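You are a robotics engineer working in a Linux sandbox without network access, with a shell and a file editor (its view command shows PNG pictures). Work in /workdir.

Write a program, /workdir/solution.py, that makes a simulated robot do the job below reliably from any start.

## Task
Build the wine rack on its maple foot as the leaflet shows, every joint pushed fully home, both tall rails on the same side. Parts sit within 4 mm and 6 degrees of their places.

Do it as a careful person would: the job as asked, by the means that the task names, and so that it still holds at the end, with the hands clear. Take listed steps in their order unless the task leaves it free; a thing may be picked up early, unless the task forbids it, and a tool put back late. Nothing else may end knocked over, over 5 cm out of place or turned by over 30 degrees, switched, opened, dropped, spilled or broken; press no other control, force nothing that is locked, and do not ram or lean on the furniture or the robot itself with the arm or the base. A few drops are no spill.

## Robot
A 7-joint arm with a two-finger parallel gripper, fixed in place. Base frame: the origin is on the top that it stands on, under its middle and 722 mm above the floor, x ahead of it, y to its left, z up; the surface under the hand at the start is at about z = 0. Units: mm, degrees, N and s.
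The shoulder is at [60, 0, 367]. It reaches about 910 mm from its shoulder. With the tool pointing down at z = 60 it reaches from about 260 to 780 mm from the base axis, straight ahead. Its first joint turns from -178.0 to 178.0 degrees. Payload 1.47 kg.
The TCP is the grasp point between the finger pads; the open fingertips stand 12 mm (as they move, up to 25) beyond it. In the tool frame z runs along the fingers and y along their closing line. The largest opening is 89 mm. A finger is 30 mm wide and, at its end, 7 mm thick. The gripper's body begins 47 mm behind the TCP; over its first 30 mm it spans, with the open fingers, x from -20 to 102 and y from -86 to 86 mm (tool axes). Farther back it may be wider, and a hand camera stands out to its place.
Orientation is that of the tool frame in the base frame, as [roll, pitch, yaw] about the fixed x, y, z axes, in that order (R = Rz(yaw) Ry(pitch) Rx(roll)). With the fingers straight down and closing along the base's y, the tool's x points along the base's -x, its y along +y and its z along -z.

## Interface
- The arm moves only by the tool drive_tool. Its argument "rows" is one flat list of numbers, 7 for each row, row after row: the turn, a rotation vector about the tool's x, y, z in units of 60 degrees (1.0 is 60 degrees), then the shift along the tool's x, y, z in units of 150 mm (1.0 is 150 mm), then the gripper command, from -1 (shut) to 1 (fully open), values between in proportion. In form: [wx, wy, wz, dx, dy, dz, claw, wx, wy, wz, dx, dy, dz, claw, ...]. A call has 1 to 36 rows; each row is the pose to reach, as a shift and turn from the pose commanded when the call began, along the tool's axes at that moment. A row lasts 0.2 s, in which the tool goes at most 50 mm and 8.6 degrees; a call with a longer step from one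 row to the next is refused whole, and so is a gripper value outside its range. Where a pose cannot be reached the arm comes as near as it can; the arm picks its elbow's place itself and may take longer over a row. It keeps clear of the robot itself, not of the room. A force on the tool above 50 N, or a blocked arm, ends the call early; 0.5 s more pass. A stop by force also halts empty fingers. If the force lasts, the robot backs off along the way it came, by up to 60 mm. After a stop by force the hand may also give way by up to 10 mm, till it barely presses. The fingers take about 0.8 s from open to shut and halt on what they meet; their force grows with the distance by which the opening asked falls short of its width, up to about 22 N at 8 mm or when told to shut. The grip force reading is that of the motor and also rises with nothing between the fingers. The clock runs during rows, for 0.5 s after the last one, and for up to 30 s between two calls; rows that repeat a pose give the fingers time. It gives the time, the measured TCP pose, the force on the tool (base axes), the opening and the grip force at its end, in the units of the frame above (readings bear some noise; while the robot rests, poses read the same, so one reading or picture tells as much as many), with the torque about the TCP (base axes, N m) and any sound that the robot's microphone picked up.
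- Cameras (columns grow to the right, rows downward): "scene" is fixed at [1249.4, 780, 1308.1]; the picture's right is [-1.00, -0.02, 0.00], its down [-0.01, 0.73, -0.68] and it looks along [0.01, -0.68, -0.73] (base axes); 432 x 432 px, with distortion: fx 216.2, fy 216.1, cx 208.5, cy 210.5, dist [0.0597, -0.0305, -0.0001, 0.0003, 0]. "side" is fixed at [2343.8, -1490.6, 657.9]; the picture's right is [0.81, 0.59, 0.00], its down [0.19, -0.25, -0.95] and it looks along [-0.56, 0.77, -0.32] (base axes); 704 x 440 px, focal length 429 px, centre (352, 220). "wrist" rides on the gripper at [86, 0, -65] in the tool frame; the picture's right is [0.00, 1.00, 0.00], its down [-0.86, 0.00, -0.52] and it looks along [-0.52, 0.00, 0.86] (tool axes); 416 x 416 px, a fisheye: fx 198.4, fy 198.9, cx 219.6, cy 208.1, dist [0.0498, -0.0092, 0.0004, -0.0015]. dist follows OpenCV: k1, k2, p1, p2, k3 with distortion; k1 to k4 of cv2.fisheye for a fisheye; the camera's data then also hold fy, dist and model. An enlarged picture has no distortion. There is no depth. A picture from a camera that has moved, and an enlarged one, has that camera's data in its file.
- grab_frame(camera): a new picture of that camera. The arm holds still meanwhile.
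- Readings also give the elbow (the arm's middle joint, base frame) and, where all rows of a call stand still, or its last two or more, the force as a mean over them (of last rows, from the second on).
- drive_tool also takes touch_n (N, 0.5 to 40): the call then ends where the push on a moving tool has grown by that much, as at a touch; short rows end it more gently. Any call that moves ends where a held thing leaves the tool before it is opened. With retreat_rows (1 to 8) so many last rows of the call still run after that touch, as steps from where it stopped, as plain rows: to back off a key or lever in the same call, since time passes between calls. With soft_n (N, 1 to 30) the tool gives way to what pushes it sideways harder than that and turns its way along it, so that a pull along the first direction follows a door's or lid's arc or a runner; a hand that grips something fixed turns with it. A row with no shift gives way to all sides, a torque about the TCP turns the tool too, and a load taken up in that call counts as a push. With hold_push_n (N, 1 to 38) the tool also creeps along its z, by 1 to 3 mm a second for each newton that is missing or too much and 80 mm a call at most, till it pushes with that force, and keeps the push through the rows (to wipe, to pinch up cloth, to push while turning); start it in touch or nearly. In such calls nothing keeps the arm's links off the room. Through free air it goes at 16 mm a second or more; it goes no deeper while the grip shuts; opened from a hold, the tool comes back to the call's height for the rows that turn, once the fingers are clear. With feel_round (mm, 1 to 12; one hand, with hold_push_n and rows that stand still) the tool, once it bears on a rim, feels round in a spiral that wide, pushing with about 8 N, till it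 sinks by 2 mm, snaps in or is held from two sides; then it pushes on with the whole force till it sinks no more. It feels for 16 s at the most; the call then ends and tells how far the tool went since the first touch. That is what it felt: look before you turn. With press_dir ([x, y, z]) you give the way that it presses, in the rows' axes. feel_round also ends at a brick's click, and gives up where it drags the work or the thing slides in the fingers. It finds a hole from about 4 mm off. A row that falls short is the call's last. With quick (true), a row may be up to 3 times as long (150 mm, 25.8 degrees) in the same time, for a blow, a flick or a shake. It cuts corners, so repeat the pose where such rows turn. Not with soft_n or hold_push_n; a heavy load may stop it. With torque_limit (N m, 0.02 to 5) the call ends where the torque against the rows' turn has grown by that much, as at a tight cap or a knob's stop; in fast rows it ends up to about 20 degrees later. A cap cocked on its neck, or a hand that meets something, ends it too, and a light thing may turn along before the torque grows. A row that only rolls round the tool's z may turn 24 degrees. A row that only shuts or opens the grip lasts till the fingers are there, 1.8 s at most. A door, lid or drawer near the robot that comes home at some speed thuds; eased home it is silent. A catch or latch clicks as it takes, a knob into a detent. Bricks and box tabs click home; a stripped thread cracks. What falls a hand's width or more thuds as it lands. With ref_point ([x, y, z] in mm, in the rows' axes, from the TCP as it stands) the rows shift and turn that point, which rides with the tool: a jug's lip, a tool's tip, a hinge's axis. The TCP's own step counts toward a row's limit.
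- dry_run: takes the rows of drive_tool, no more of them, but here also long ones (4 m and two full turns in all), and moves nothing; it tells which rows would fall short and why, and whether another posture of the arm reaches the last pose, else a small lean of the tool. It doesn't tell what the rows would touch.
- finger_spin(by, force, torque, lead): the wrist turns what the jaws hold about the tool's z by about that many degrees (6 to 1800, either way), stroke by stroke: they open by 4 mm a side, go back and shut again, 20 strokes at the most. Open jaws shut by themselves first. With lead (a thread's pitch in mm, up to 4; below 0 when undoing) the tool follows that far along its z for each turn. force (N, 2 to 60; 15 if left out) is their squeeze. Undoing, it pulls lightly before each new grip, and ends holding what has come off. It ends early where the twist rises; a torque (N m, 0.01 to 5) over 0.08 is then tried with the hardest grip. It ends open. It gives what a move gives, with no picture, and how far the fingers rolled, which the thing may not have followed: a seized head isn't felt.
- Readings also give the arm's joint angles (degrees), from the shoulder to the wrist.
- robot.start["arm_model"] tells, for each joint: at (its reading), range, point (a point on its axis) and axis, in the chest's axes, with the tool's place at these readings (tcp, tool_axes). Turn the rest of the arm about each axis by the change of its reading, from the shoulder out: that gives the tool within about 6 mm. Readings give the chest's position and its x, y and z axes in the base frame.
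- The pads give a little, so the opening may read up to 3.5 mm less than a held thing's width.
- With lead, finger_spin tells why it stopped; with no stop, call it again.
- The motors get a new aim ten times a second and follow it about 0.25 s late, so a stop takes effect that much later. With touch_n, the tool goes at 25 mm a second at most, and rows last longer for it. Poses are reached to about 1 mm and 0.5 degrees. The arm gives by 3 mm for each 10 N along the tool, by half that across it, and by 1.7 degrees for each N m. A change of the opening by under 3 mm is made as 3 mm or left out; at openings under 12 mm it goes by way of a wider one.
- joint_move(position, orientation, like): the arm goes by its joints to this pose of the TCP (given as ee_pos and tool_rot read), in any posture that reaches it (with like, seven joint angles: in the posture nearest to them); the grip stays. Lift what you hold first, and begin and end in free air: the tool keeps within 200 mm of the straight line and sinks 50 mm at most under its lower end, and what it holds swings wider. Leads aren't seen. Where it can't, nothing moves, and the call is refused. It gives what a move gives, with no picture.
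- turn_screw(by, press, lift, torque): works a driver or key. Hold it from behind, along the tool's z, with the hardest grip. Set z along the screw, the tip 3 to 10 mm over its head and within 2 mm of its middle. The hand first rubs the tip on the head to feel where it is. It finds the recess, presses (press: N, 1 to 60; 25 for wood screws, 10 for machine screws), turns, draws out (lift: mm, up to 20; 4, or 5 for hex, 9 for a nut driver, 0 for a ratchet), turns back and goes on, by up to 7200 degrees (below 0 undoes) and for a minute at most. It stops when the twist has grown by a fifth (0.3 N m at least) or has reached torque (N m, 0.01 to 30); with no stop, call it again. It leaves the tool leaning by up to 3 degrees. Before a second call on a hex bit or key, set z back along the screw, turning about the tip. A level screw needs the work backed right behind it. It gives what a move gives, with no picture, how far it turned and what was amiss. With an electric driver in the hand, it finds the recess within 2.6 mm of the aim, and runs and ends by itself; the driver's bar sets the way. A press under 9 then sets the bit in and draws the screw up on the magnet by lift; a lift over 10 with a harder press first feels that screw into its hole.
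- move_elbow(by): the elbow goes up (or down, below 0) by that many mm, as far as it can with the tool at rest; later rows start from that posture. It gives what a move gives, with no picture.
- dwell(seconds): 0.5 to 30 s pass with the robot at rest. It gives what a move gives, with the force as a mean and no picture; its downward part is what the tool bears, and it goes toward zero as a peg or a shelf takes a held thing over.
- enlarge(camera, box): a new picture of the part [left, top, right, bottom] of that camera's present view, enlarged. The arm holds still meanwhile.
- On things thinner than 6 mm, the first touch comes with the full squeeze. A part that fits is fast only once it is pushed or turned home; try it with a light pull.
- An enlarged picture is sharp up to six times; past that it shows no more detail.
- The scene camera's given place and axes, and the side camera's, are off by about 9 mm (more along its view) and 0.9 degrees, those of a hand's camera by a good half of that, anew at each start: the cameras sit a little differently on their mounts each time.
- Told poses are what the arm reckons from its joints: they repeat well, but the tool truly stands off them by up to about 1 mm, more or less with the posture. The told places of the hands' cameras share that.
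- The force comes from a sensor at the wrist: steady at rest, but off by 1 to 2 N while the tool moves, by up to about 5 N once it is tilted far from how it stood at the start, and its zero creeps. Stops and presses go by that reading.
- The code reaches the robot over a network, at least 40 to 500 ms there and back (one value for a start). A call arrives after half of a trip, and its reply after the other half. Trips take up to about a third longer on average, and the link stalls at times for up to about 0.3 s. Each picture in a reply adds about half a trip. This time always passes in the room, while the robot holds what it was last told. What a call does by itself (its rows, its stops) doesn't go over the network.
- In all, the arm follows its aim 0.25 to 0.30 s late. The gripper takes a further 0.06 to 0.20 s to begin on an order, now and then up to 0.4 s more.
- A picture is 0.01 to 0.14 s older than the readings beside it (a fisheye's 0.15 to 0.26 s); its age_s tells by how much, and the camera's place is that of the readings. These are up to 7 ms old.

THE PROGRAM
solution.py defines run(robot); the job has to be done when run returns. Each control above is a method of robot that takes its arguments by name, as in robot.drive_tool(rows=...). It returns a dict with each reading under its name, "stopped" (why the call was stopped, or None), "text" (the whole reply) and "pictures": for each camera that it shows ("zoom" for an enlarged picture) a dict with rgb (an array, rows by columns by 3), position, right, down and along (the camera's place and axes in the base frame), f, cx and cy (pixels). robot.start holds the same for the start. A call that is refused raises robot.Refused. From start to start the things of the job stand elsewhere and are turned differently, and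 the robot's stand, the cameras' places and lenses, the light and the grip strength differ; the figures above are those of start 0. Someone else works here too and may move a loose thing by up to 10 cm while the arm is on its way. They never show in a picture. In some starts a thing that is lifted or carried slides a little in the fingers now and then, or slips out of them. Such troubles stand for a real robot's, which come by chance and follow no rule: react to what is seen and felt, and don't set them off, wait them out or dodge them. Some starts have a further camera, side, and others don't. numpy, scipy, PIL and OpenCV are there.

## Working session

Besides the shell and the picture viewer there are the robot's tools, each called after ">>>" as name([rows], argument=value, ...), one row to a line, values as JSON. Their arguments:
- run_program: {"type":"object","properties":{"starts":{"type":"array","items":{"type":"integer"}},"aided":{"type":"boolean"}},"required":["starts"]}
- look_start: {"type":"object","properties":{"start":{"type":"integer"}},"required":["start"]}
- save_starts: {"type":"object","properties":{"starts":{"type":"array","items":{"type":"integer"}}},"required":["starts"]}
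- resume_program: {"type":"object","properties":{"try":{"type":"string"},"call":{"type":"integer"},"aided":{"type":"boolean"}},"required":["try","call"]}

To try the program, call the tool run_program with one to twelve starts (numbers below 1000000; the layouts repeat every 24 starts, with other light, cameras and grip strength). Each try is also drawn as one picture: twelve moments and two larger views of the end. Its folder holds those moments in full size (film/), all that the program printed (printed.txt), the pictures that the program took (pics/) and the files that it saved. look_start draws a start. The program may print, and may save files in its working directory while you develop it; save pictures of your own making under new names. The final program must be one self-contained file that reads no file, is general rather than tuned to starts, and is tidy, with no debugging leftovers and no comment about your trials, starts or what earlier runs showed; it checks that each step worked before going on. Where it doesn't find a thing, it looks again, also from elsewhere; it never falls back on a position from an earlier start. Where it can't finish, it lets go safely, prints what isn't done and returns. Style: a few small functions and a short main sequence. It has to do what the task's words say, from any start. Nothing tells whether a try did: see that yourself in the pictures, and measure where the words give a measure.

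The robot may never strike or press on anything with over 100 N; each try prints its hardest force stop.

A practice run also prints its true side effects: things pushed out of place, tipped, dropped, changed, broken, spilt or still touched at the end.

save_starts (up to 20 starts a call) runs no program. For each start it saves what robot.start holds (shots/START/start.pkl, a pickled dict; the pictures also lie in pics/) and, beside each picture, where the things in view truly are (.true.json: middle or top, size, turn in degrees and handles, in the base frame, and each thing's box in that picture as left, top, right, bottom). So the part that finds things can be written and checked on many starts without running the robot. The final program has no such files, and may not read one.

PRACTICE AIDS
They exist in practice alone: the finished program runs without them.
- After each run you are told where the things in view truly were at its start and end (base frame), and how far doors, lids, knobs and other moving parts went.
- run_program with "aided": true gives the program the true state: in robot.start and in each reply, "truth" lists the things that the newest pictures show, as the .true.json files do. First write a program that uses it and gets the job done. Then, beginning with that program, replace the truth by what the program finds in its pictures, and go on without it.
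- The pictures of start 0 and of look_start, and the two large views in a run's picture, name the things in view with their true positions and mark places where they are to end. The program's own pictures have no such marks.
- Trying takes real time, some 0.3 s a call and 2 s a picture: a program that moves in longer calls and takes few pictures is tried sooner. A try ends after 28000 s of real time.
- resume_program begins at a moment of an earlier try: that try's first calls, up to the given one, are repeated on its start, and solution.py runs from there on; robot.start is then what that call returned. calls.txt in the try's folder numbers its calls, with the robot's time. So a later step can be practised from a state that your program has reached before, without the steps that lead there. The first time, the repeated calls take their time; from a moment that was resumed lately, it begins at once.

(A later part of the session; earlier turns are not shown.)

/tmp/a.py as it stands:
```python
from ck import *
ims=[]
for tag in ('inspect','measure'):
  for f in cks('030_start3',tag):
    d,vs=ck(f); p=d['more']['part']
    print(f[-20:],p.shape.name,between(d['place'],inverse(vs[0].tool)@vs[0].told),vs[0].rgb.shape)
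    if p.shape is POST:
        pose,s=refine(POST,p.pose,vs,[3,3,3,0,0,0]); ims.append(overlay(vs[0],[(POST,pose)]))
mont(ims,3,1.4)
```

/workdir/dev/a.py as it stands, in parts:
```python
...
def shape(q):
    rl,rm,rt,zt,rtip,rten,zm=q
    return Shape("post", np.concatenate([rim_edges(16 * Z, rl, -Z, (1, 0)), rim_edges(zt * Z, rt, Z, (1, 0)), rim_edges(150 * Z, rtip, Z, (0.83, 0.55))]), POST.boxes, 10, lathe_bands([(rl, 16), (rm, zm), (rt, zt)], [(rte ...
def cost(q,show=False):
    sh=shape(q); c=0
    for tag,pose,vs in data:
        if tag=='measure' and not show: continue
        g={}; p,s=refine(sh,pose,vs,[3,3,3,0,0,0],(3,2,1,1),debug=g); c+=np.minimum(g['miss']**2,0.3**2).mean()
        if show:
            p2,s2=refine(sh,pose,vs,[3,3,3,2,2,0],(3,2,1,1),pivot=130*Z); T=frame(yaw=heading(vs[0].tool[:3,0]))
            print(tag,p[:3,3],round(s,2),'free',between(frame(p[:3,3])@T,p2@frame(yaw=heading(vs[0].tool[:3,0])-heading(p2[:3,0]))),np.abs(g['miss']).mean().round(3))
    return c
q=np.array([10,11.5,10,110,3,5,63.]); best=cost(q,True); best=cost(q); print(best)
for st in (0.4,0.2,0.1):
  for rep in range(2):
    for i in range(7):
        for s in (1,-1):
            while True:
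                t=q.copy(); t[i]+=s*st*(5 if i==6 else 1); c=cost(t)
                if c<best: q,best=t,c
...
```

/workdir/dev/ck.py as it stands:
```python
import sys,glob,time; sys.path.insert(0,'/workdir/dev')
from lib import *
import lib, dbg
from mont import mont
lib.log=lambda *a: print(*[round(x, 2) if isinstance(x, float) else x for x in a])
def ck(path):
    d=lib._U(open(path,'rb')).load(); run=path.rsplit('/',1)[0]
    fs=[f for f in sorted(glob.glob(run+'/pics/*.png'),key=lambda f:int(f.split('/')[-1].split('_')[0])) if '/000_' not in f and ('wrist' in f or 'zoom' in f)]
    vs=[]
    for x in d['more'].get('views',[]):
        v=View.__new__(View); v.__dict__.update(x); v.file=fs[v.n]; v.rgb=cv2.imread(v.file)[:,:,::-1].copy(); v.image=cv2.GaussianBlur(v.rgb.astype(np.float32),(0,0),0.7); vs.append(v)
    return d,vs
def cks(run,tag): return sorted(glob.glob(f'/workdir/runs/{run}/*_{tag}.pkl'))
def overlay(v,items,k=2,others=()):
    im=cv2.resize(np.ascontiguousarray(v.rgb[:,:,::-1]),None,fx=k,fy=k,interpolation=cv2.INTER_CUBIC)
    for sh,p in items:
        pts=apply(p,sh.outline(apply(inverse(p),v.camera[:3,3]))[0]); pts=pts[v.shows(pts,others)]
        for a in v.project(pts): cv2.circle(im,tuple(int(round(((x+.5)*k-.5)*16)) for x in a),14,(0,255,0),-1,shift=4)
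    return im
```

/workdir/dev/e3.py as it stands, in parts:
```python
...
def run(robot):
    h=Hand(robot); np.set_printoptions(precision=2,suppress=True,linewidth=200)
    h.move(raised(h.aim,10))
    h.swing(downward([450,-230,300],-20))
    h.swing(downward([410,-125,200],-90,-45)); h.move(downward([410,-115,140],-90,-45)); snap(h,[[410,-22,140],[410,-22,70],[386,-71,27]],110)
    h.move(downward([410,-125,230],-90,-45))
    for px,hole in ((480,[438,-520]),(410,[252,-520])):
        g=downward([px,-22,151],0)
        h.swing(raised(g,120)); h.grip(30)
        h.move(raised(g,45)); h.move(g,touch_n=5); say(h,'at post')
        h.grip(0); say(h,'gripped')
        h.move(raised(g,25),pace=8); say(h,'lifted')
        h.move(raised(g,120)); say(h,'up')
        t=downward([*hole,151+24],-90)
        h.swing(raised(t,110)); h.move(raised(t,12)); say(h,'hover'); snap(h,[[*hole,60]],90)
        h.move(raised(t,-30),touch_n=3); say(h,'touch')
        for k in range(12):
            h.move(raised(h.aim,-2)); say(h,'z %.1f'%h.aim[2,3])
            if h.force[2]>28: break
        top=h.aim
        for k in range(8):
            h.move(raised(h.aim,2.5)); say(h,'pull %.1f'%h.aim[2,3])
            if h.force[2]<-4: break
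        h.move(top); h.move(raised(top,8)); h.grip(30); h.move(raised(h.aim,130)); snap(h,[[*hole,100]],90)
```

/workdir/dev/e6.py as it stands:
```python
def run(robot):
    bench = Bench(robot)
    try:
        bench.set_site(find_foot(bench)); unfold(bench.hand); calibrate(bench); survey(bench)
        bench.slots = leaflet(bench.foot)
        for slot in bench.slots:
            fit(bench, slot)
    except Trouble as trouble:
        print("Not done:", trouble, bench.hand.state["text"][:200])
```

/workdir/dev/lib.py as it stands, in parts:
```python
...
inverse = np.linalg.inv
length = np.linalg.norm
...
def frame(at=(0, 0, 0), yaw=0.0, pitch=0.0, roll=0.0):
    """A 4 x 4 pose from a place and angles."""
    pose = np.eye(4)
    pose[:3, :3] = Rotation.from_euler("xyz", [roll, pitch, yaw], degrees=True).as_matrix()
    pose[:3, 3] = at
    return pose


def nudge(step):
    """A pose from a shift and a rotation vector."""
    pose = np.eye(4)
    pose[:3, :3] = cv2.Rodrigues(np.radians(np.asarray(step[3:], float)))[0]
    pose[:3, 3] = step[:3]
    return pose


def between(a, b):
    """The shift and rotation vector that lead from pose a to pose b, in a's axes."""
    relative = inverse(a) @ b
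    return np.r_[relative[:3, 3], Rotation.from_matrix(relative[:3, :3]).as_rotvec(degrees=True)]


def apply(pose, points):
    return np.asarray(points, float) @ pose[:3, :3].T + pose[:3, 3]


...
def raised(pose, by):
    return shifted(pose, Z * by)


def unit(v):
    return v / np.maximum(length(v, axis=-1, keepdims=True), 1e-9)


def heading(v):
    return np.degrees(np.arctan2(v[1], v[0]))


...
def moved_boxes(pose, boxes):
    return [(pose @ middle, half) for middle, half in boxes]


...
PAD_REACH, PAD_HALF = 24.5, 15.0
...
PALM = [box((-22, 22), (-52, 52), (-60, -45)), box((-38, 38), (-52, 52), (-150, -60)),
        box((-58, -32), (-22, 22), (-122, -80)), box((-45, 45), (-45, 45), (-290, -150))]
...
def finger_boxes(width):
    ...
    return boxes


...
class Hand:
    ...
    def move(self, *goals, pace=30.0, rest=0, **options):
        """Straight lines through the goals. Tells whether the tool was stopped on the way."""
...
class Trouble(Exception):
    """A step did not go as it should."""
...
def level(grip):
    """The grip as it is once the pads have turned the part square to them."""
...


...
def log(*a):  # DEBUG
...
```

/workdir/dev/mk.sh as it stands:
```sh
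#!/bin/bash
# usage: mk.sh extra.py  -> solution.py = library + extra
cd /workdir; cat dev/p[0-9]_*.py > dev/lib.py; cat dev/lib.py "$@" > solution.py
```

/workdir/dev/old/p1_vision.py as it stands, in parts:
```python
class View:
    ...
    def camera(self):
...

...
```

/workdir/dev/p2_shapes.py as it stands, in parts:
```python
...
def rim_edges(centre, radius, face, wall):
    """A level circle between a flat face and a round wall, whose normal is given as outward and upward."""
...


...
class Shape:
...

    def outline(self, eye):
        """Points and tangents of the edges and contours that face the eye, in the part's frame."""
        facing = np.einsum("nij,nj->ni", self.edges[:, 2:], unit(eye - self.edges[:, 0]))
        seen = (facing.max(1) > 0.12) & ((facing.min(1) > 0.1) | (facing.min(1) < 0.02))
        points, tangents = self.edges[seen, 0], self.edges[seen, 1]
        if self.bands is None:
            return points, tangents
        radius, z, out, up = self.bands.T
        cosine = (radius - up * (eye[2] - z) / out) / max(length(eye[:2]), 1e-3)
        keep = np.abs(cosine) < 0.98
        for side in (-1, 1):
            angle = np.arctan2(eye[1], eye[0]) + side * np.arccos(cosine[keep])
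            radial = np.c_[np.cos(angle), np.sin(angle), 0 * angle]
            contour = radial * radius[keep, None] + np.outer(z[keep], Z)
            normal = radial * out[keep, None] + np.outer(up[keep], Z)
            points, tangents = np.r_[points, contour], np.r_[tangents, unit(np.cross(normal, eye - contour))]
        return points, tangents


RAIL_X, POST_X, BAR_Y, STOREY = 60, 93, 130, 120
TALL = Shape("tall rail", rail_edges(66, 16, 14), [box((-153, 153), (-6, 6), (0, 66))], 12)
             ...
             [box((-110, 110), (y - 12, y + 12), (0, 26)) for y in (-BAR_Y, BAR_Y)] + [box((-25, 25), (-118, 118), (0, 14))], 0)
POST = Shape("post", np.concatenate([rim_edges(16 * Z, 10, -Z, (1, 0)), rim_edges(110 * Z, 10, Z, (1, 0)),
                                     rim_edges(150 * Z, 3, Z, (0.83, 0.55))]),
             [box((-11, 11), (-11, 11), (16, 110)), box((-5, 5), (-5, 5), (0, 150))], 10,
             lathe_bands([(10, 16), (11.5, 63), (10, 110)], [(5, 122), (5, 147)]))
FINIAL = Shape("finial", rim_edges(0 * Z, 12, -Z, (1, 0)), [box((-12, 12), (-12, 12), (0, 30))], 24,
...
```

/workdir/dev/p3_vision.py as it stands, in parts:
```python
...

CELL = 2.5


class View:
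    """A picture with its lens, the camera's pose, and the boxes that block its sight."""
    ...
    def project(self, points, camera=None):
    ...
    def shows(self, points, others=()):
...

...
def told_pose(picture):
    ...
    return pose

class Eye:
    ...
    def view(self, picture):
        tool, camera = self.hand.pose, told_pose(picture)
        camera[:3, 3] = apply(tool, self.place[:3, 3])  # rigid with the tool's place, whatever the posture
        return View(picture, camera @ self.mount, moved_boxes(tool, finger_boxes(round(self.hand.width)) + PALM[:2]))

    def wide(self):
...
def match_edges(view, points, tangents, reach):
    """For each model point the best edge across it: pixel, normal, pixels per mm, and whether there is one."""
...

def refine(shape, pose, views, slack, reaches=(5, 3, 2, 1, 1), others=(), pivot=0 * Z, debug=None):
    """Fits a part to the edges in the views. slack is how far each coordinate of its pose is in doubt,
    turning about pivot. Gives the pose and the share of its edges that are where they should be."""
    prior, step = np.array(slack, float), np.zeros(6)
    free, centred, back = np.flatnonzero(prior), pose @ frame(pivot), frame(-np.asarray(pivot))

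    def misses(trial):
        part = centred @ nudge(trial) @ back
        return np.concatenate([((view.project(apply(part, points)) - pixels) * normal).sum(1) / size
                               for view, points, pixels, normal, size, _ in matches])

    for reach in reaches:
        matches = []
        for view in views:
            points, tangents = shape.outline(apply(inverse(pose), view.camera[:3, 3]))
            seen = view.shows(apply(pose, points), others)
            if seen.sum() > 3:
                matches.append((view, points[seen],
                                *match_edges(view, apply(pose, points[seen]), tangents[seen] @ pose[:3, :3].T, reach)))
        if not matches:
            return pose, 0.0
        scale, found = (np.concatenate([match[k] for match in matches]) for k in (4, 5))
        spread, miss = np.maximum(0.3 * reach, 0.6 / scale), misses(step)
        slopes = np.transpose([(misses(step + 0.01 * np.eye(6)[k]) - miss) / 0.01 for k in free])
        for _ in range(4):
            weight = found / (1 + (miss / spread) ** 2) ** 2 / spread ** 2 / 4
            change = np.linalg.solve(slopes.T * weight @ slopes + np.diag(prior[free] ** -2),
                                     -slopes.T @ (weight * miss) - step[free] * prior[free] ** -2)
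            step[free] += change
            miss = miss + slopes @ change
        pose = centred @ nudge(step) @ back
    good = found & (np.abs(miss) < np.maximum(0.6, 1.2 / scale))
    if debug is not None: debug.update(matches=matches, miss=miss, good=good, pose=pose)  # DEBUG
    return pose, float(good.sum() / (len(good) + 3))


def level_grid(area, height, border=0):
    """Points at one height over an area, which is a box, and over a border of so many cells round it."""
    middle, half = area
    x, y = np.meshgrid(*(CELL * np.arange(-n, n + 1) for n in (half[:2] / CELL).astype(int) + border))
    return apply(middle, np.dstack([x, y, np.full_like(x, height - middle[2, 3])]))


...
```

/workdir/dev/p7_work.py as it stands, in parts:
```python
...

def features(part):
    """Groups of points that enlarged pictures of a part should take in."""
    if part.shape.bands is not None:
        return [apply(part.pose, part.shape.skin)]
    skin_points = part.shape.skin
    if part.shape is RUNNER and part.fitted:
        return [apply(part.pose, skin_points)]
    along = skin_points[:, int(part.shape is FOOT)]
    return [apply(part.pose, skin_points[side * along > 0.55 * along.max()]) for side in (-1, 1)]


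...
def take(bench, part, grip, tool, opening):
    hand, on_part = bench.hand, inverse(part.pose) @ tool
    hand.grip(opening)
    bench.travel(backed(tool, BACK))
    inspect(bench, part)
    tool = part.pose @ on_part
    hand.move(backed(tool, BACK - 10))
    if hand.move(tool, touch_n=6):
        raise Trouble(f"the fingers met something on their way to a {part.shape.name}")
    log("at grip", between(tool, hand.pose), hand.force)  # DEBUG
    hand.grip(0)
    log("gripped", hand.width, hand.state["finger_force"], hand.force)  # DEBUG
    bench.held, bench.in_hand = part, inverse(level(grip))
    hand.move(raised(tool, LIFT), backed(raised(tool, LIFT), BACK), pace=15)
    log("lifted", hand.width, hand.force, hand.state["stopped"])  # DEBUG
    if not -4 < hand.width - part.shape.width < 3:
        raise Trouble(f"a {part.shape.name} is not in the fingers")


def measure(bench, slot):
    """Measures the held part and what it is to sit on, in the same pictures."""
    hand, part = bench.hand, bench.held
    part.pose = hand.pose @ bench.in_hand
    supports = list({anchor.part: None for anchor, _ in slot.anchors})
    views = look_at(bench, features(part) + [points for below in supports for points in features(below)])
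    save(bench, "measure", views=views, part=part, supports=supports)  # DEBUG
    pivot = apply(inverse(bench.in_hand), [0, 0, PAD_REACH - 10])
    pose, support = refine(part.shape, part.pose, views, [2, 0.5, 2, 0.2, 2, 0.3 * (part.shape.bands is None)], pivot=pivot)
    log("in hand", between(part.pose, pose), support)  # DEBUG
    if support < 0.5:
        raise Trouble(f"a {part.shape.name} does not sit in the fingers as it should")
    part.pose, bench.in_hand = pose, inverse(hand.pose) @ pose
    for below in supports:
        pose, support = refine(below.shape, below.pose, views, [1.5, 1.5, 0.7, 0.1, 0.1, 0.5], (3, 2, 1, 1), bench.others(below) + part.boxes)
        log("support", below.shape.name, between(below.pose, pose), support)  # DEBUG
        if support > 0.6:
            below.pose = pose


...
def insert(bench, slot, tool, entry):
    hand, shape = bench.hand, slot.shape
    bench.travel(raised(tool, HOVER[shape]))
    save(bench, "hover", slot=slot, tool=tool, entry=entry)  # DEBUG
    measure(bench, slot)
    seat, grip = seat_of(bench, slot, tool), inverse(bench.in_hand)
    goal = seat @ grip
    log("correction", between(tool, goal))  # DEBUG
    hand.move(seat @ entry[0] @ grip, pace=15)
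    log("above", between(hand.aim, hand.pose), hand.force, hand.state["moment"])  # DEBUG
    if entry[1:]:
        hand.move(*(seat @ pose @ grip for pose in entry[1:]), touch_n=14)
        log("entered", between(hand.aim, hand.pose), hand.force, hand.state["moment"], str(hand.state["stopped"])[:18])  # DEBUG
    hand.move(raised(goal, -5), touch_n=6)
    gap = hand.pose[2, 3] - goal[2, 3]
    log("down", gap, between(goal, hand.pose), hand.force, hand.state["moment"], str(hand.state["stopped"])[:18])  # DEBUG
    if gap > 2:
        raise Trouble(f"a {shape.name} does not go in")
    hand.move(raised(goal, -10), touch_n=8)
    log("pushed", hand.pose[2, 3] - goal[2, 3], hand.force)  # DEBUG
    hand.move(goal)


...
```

View /tmp/m.png

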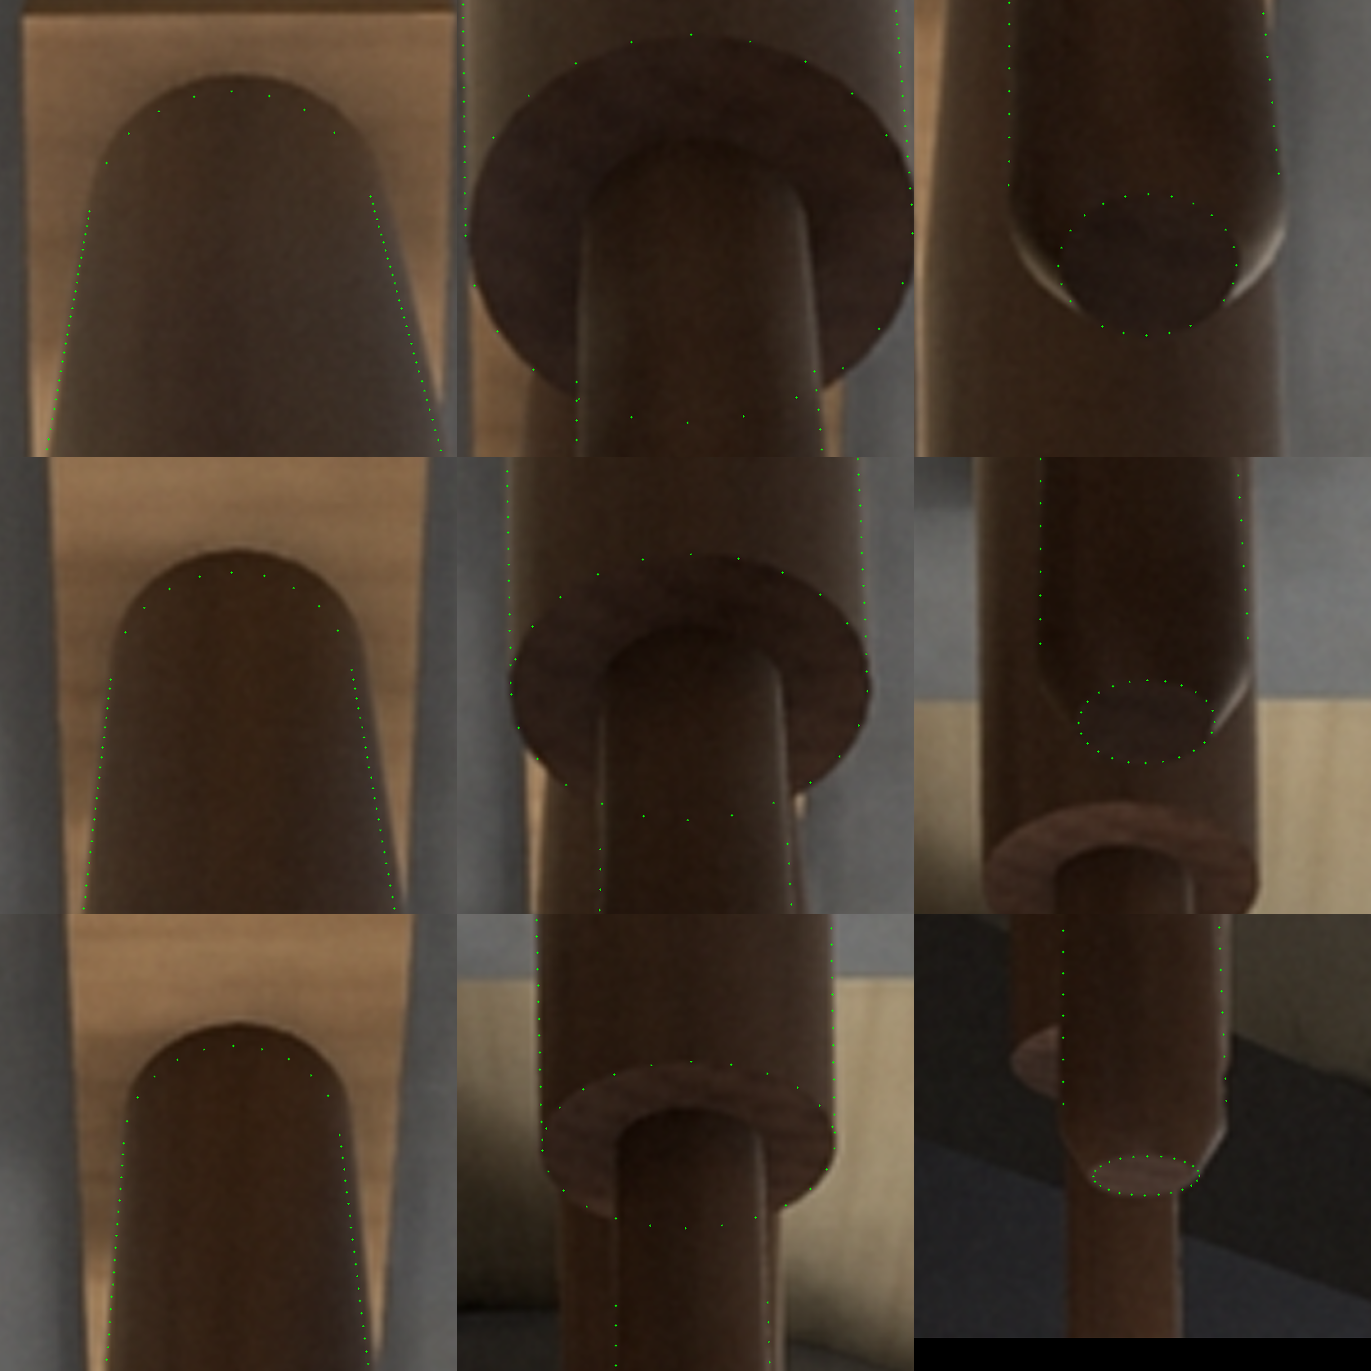

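```bash
cd /workdir/dev; python3 - <<'EOF'
s=open('a.py').read()
s=s.replace("c+=np.minimum(g['miss']**2,0.3**2).mean()","c+=np.where(np.concatenate([m[5] for m in g['matches']]),np.minimum(g['miss']**2,0.8**2),0.64).mean()").replace("(3,2,1,1),debug","(3,2,2,1.5),debug")
s=s.replace("rl,rm,rt,zt,rtip,rten,zm=q","rl,rm,rt,zt,rtip,rten,zm,zl=q").replace("16 * Z, rl","zl * Z, rl").replace("(rl, 16)","(rl, zl)").replace("63.])","63.,16])").replace("range(7)","range(8)").replace("(5 if i==6 else 1)","(5 if i==6 else 2 if i==7 else 1)")
s=s.replace("best=cost(q,True); best","best")
open('a.py','w').write(s)
EOF
time python3 a.py
```

```text
0.6195740248086954
[ 10.   11.1  10.  110.8   3.    5.   65.   16. ] 0.5320028217657198
[ 10.   11.1  10.  110.8   3.2   5.   65.   16. ] 0.5202220860116357
[  9.8  11.2   9.9 110.9   3.2   4.9  65.5  16.2] 0.490355920422738
inspect [354.26 324.1   14.66] 0.93 free [ 0.15 -0.26 -0.21 -0.15 -0.15  0.  ] 0.192
inspect [304.89 274.04  14.17] 0.94 free [ 0.01 -0.26 -1.14 -0.23 -0.59  0.  ] 0.23
inspect [255.85 224.58  14.58] 0.92 free [-0.01 -0.46 -0.42 -0.34 -0.41  0.  ] 0.232
verify [675.47 -55.88  23.15] 0.94 free [ 0.09 -0.29  0.06 -0.22 -0.04 -0.  ] 0.184
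verify [490.31 126.92  23.03] 0.94 free [ 0.   -0.32 -0.02 -0.23 -0.   -0.  ] 0.194
measure [676.78 -57.33  62.85] 0.77 free [ 0.16 -0.53  0.08 -0.69  0.03  0.  ] 0.295
measure [491.77 129.01  63.44] 0.84 free [ 0.56 -0.34 -0.09 -0.39 -0.55 -0.  ] 0.295
measure [ 546.73 -188.94   63.15] 0.95 free [ 0.22 -0.38 -0.57 -0.56 -0.88 -0.  ] 0.188
inspect [354.46 323.88  14.91] 0.94 free [-0.01  0.09 -0.31  0.08 -0.1   0.  ] 0.17
real	0m13.683s
user	0m13.464s
sys	0m0.416s
```

View /tmp/m.png

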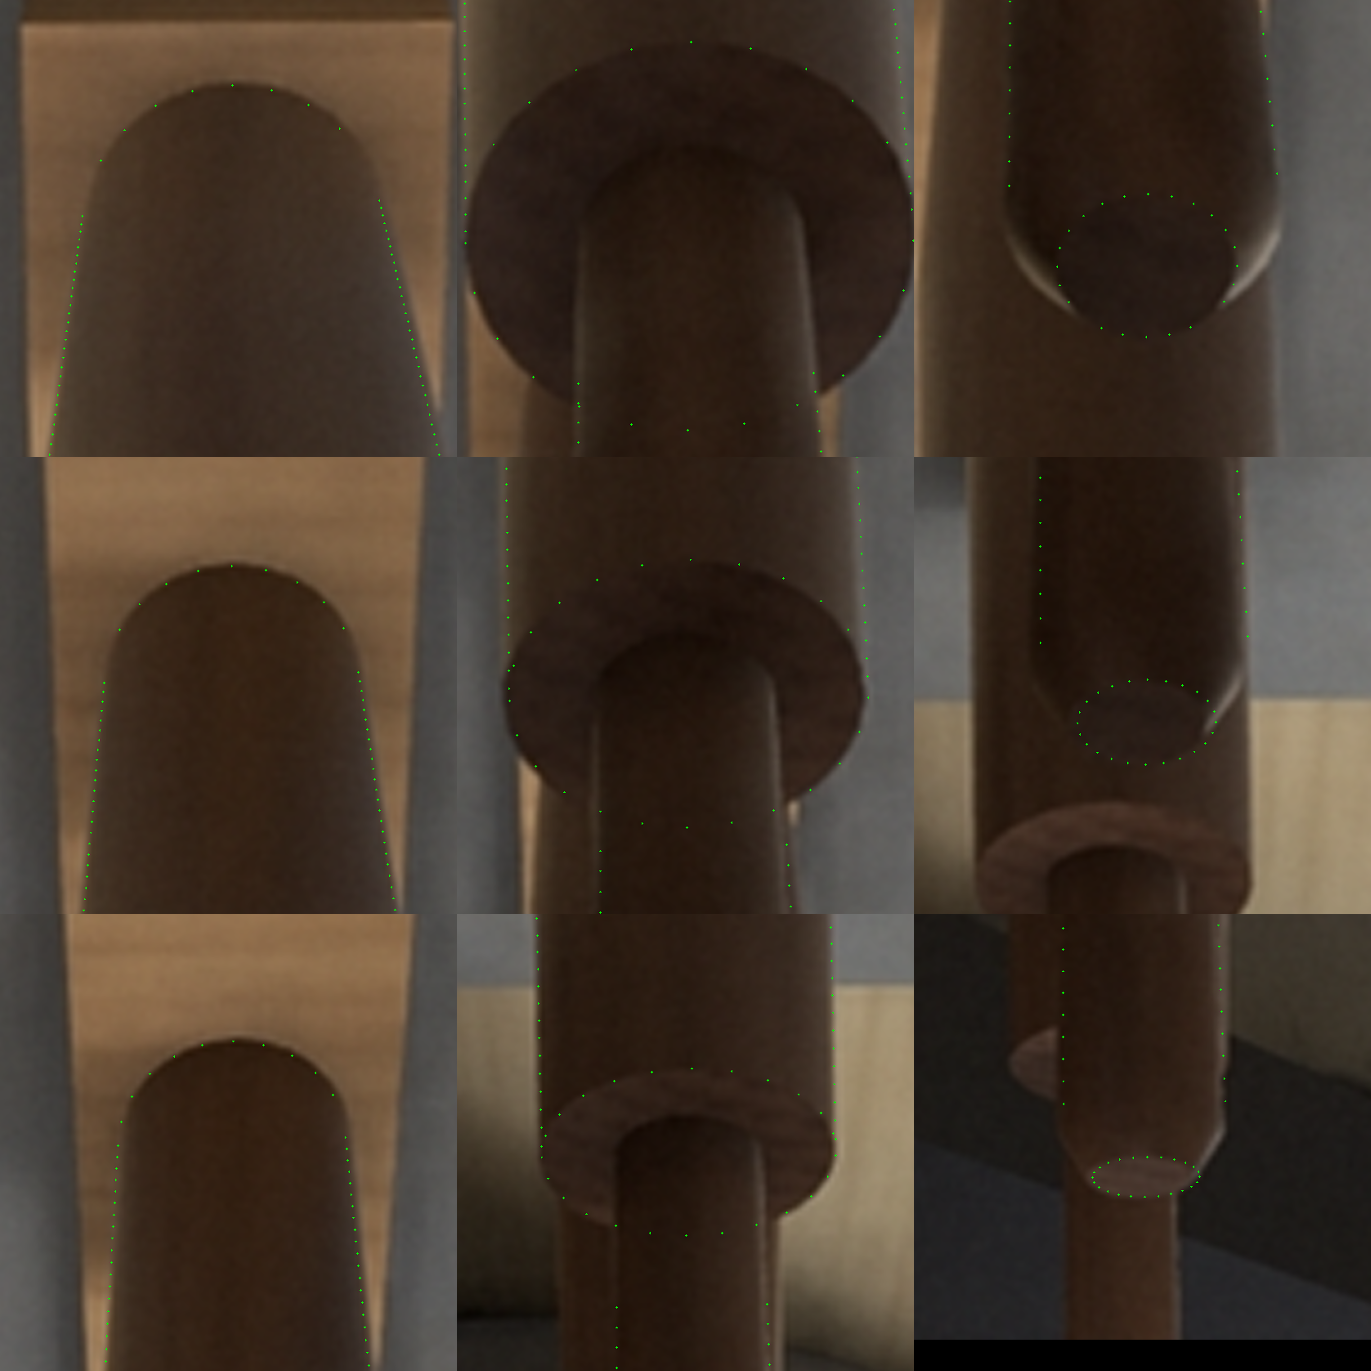

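```bash
cd /workdir; python3 - <<'EOF'
p='dev/p2_shapes.py'; s=open(p).read()
old=s[s.index('    def outline(self, eye):'):s.index('RAIL_X, POST_X')]
new='''    def outline(self, eye):
        """Points, tangents and outward directions of the edges and contours that the eye sees, in the part's frame."""
        facing = np.einsum("nij,nj->ni", self.edges[:, 2:], unit(eye - self.edges[:, 0]))
        edges = self.edges[(facing.max(1) > 0.12) & ((facing.min(1) > 0.1) | (facing.min(1) < 0.02))]
        rows = [np.stack([edges[:, 0], edges[:, 1], unit(edges[:, 2] + edges[:, 3])])]
        if self.bands is not None:
            radius, z, out, up = self.bands.T
            cosine = (radius - up * (eye[2] - z) / out) / max(length(eye[:2]), 1e-3)
            keep = np.abs(cosine) < 0.98
            for side in (-1, 1):
                angle = np.arctan2(eye[1], eye[0]) + side * np.arccos(cosine[keep])
                radial = np.c_[np.cos(angle), np.sin(angle), 0 * angle]
                contour = radial * radius[keep, None] + np.outer(z[keep], Z)
                normal = radial * out[keep, None] + np.outer(up[keep], Z)
                rows.append([contour, unit(np.cross(normal, eye - contour)), normal])
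        return np.concatenate(rows, 1)


'''
s=s.replace(old,new)
s=s.replace('''rim_edges(16 * Z, 10, -Z, (1, 0)), rim_edges(110 * Z, 10, Z, (1, 0)),
                                     rim_edges(150 * Z, 3, Z, (0.83, 0.55))''','''rim_edges(16 * Z, 10, -Z, (1, 0)), rim_edges(110 * Z, 10, Z, (1, 0)),
                                     rim_edges(150 * Z, 3.2, Z, (0.83, 0.55))''').replace("(11.5, 63)","(11.3, 63)").replace("(5, 147)","(5, 146)")
open(p,'w').write(s)
p='dev/p3_vision.py'; s=open(p).read()
old=s[s.index('def refine('):s.index('def level_grid')]
new='''def refine(shape, pose, views, slack, reaches=(5, 3, 2, 1, 1), others=(), pivot=0 * Z, debug=None):
    """Fits a part to the edges in the views. slack is how far each coordinate of its pose is in doubt, turning about
    pivot; a seventh unknown is how much stouter it looks. Gives the pose and the share of its edges that are in place."""
    prior, step = np.array([*slack, SWELL], float), np.zeros(7)
    free, centred, back = np.flatnonzero(prior), pose @ frame(pivot), frame(-np.asarray(pivot))

    def misses(trial):
        part = centred @ nudge(trial[:6]) @ back
        return np.concatenate([((view.project(apply(part, points + trial[6] * out)) - pixels) * normal).sum(1) / size
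                               for view, points, out, pixels, normal, size, _ in matches])

    for reach in reaches:
        matches = []
        for view in views:
            outline = shape.outline(apply(inverse(pose), view.camera[:3, 3]))
            points, tangents, out = outline[:, view.shows(apply(pose, outline[0]), others)]
            if len(points) > 3:
                found = match_edges(view, apply(pose, points + step[6] * out), tangents @ pose[:3, :3].T, reach)
                matches.append((view, points, out, *found))
        if not matches:
            return pose, 0.0
        scale, found = (np.concatenate([match[k] for match in matches]) for k in (5, 6))
        spread, miss = np.maximum(0.3 * reach, 0.6 / scale), misses(step)
        slopes = np.transpose([(misses(step + 0.01 * np.eye(7)[k]) - miss) / 0.01 for k in free])
        for _ in range(4):
            weight = found / (1 + (miss / spread) ** 2) ** 2 / spread ** 2 / 4
            change = np.linalg.solve(slopes.T * weight @ slopes + np.diag(prior[free] ** -2),
                                     -slopes.T @ (weight * miss) - step[free] * prior[free] ** -2)
            step[free] += change
            miss = miss + slopes @ change
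        pose = centred @ nudge(step[:6]) @ back
    good = found & (np.abs(miss) < np.maximum(0.6, 1.2 / scale))
    if debug is not None: debug.update(matches=matches, miss=miss, good=good, pose=pose, found=found, swell=step[6])  # DEBUG
    return pose, float(good.sum() / (len(good) + 3))


'''
s=s.replace(old,new).replace("CELL = 2.5\n","CELL, SWELL = 2.5, 0.15\n")
s=s.replace('''        tool, camera = self.hand.pose, told_pose(picture)
        camera[:3, 3] = apply(tool, self.place[:3, 3])  # rigid with the tool's place, whatever the posture
        return View(picture, camera @ self.mount, moved_boxes(tool, finger_boxes(round(self.hand.width)) + PALM[:2]))
''','''        tool, blockers = self.hand.pose, finger_boxes(round(self.hand.width)) + PALM[:2]
        return View(picture, tool @ self.place @ self.mount, moved_boxes(tool, blockers))
''')
open(p,'w').write(s)
EOF
dev/mk.sh dev/e6.py; cd dev; cat > a.py <<'EOF'
from ck import *
for run in ('030_start3','030_start1'):
  for f in sorted(sum((cks(run,t) for t in ('inspect','verify','measure')),[])):
    d,vs=ck(f); p=d['more']['part']; out=[]
    T=frame(yaw=heading(vs[0].tool[:3,0])-heading(p.pose[:3,0]))
    for sw in (0,0.15,0.5):
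        lib.SWELL=sw; g={}
        piv=apply(inverse(p.pose)@vs[0].tool,[0,0,14]) if 'meas' in f else 0*Z
        pose,s=refine(p.shape,p.pose,vs,[2,2,2,0.1,2*('meas' in f),1*(p.shape.bands is None)],pivot=piv,debug=g)
        out+=[between(p.pose@T,pose@T)[[0,1,2,4]],round(s,2),float(g['swell'].round(2))]
    print(f[-11:-4],p.shape.name[:4],*out)
EOF
python3 a.py
```

```text
inspect tall [ 0.66 -0.01  1.11  0.  ] 0.95 0.0 [ 0.63 -0.04  1.17 -0.  ] 0.95 -0.13 [ 0.6  -0.09  1.19 -0.  ] 0.94 -0.21
measure tall [-0.75  1.2  -0.38  0.47] 0.92 0.0 [-0.75  1.16 -0.28  0.45] 0.91 -0.11 [-0.74  1.15 -0.25  0.44] 0.91 -0.14
_verify tall [-0.5  -0.53  1.24 -0.  ] 0.96 0.0 [-0.53 -0.52  1.25 -0.  ] 0.95 -0.09 [-0.54 -0.52  1.27 -0.  ] 0.95 -0.12
inspect low  [ 0.84 -0.75  1.57 -0.  ] 0.95 0.0 [ 0.82 -0.76  1.64 -0.  ] 0.94 -0.1 [ 0.82 -0.77  1.69 -0.  ] 0.94 -0.16
measure low  [-0.39  0.98  0.49  0.53] 0.9 0.0 [-0.4   0.88  0.65  0.51] 0.9 -0.19 [-0.4   0.86  0.7   0.51] 0.9 -0.24
_verify low  [-0.16 -0.37  1.34 -0.  ] 0.9 0.0 [-0.18 -0.38  1.4  -0.  ] 0.91 -0.07 [-0.19 -0.38  1.43 -0.  ] 0.91 -0.1
inspect post [-0.74 -0.3  -0.03  0.01] 0.94 0.0 [-0.3  -0.28  0.48 -0.  ] 0.94 -0.08 [ 0.03 -0.27  0.92 -0.01] 0.94 -0.15
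measure post [ 0.36  0.35 -0.47 -0.75] 0.8 0.0 [0.65 0.85 1.12 0.24] 0.78 0.15 [ 0.06  0.84 -0.15 -0.22] 0.85 0.37
_verify post [-0.32  0.02  0.35 -0.  ] 0.94 0.0 [-0.17  0.03  0.55 -0.  ] 0.94 -0.03 [-0.07  0.04  0.7  -0.  ] 0.94 -0.05
inspect post [-1.38 -0.55 -1.06 -0.  ] 0.88 0.0 [-0.6  -0.52 -0.39  0.01] 0.91 -0.1 [ 1.04 -0.48  0.95  0.02] 0.92 -0.31
measure post [ 0.93  1.46  0.91 -0.97] 0.94 0.0 [ 1.07  1.49  1.04 -0.95] 0.94 -0.05 [ 1.15  1.51  1.12 -0.94] 0.93 -0.08
_verify post [-0.69 -0.19  0.04  0.  ] 0.94 0.0 [-0.45 -0.17  0.26  0.  ] 0.94 -0.06 [-0.36 -0.17  0.35  0.  ] 0.94 -0.08
inspect post [-1.65 -0.27 -0.33  0.03] 0.93 0.0 [-1.32 -0.27 -0.17  0.03] 0.94 -0.03 [ 0.81 -0.21  0.79  0.04] 0.93 -0.2
measure post [ 2.36  0.39  0.21 -1.14] 0.95 0.0 [ 3.18  0.41  0.46 -1.3 ] 0.97 -0.09 [ 3.64  0.43  0.79 -1.23] 0.97 -0.18
inspect tall [-0.12 -0.01  0.4   0.  ] 0.94 0.0 [-0.11 -0.03  0.56 -0.  ] 0.94 -0.13 [-0.09 -0.03  0.64 -0.  ] 0.92 -0.19
measure tall [0.82 0.52 0.39 0.22] 0.91 0.0 [0.81 0.45 0.49 0.21] 0.9 -0.11 [0.81 0.46 0.54 0.19] 0.91 -0.14
_verify tall [-0.66 -0.49  0.53 -0.  ] 0.95 0.0 [-0.61 -0.49  0.64 -0.  ] 0.94 -0.09 [-0.58 -0.48  0.71 -0.  ] 0.94 -0.13
inspect low  [-0.74  0.58  0.16 -0.  ] 0.92 0.0 [-0.7   0.58  0.28 -0.  ] 0.92 -0.07 [-0.66  0.57  0.34 -0.  ] 0.91 -0.12
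measure low  [-0.2   0.21  0.34  0.65] 0.93 0.0 [-0.08  0.22  0.53  0.61] 0.93 -0.13 [-0.04  0.22  0.6   0.6 ] 0.93 -0.17
_verify low  [-0.67 -0.23  0.53 -0.  ] 0.92 0.0 [-0.65 -0.22  0.59 -0.  ] 0.92 -0.05 [-0.63 -0.22  0.63 -0.  ] 0.92 -0.07
inspect post [-1.27 -0.88 -0.24 -0.01] 0.96 0.0 [-0.95 -0.87  0.18 -0.01] 0.95 -0.06 [-0.8  -0.87  0.4  -0.01] 0.94 -0.1
```

```bash
cd /workdir; python3 - <<'EOF'
p='dev/p7_work.py'; s=open(p).read()
a=s.index('    pivot = apply(inverse(bench.in_hand)'); b=s.index('    if support < 0.5:')
s=s[:a]+'''    pivot, flat = apply(inverse(bench.in_hand), [0, 0, PAD_REACH - 10]), part.shape.bands is None
    pose, support = refine(part.shape, part.pose, views, [0.7, 1, 0.7, 0.2, 0.1, 0.3 * flat], pivot=pivot)
    slid = refine(part.shape, part.pose, views, [3, 1, 4, 0.2, 4, 0.3 * flat], (8, 5, 3, 2, 1, 1), pivot=pivot)
    log("in hand", between(part.pose, pose), support, between(part.pose, slid[0]), slid[1])  # DEBUG
    if slid[1] > support + 0.1:
        pose, support = slid
'''+s[b:]
a=s.index('    hand.move(seat @ entry[0] @ grip'); b=s.index('    hand.move(raised(goal, -10)')
s=s[:a]+'''    for shift in SEARCH[:1] if entry[1:] else SEARCH:
        goal = seat @ frame([*shift, 0]) @ grip
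        hand.move(goal @ bench.in_hand @ entry[0] @ grip, pace=15)
        log("above", between(hand.aim, hand.pose), hand.force, hand.state["moment"])  # DEBUG
        if entry[1:]:
            hand.move(*(seat @ pose @ grip for pose in entry[1:]), touch_n=14)
            log("entered", between(hand.aim, hand.pose), hand.force, hand.state["moment"], str(hand.state["stopped"])[:18])  # DEBUG
        hand.move(raised(goal, -5), touch_n=5)
        gap = hand.pose[2, 3] - goal[2, 3]
        log("down", shift, gap, between(goal, hand.pose), hand.force, hand.state["moment"], str(hand.state["stopped"])[:18])  # DEBUG
        if gap < 2.5:
            break
        hand.move(raised(hand.aim, 5))
    else:
        raise Trouble(f"a {shape.name} does not go in")
'''+s[b:]
s=s.replace('''def features(part):''','''SEARCH = ((0, 0), (2.5, 0), (-2.5, 0), (0, 2.5), (0, -2.5))


def features(part):''')
s=s.replace('''    bench.held, bench.in_hand = part, inverse(level(grip))
''','''    bench.held, bench.in_hand = part, inverse(level(grip))
    log("held", part.shape.name, hand.state["time"])  # DEBUG
''')
open(p,'w').write(s)
p='dev/p3_vision.py'; s=open(p).read()
s=s.replace("2.5, 0.15","2.5, 0.25")
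open(p,'w').write(s)
EOF
sed -i 's/bench.hand.state\["text"\]\[:200\]/bench.hand.state["time"], bench.hand.state["stopped"]/' dev/e6.py; dev/mk.sh dev/e6.py
```

```text
(no output)
```

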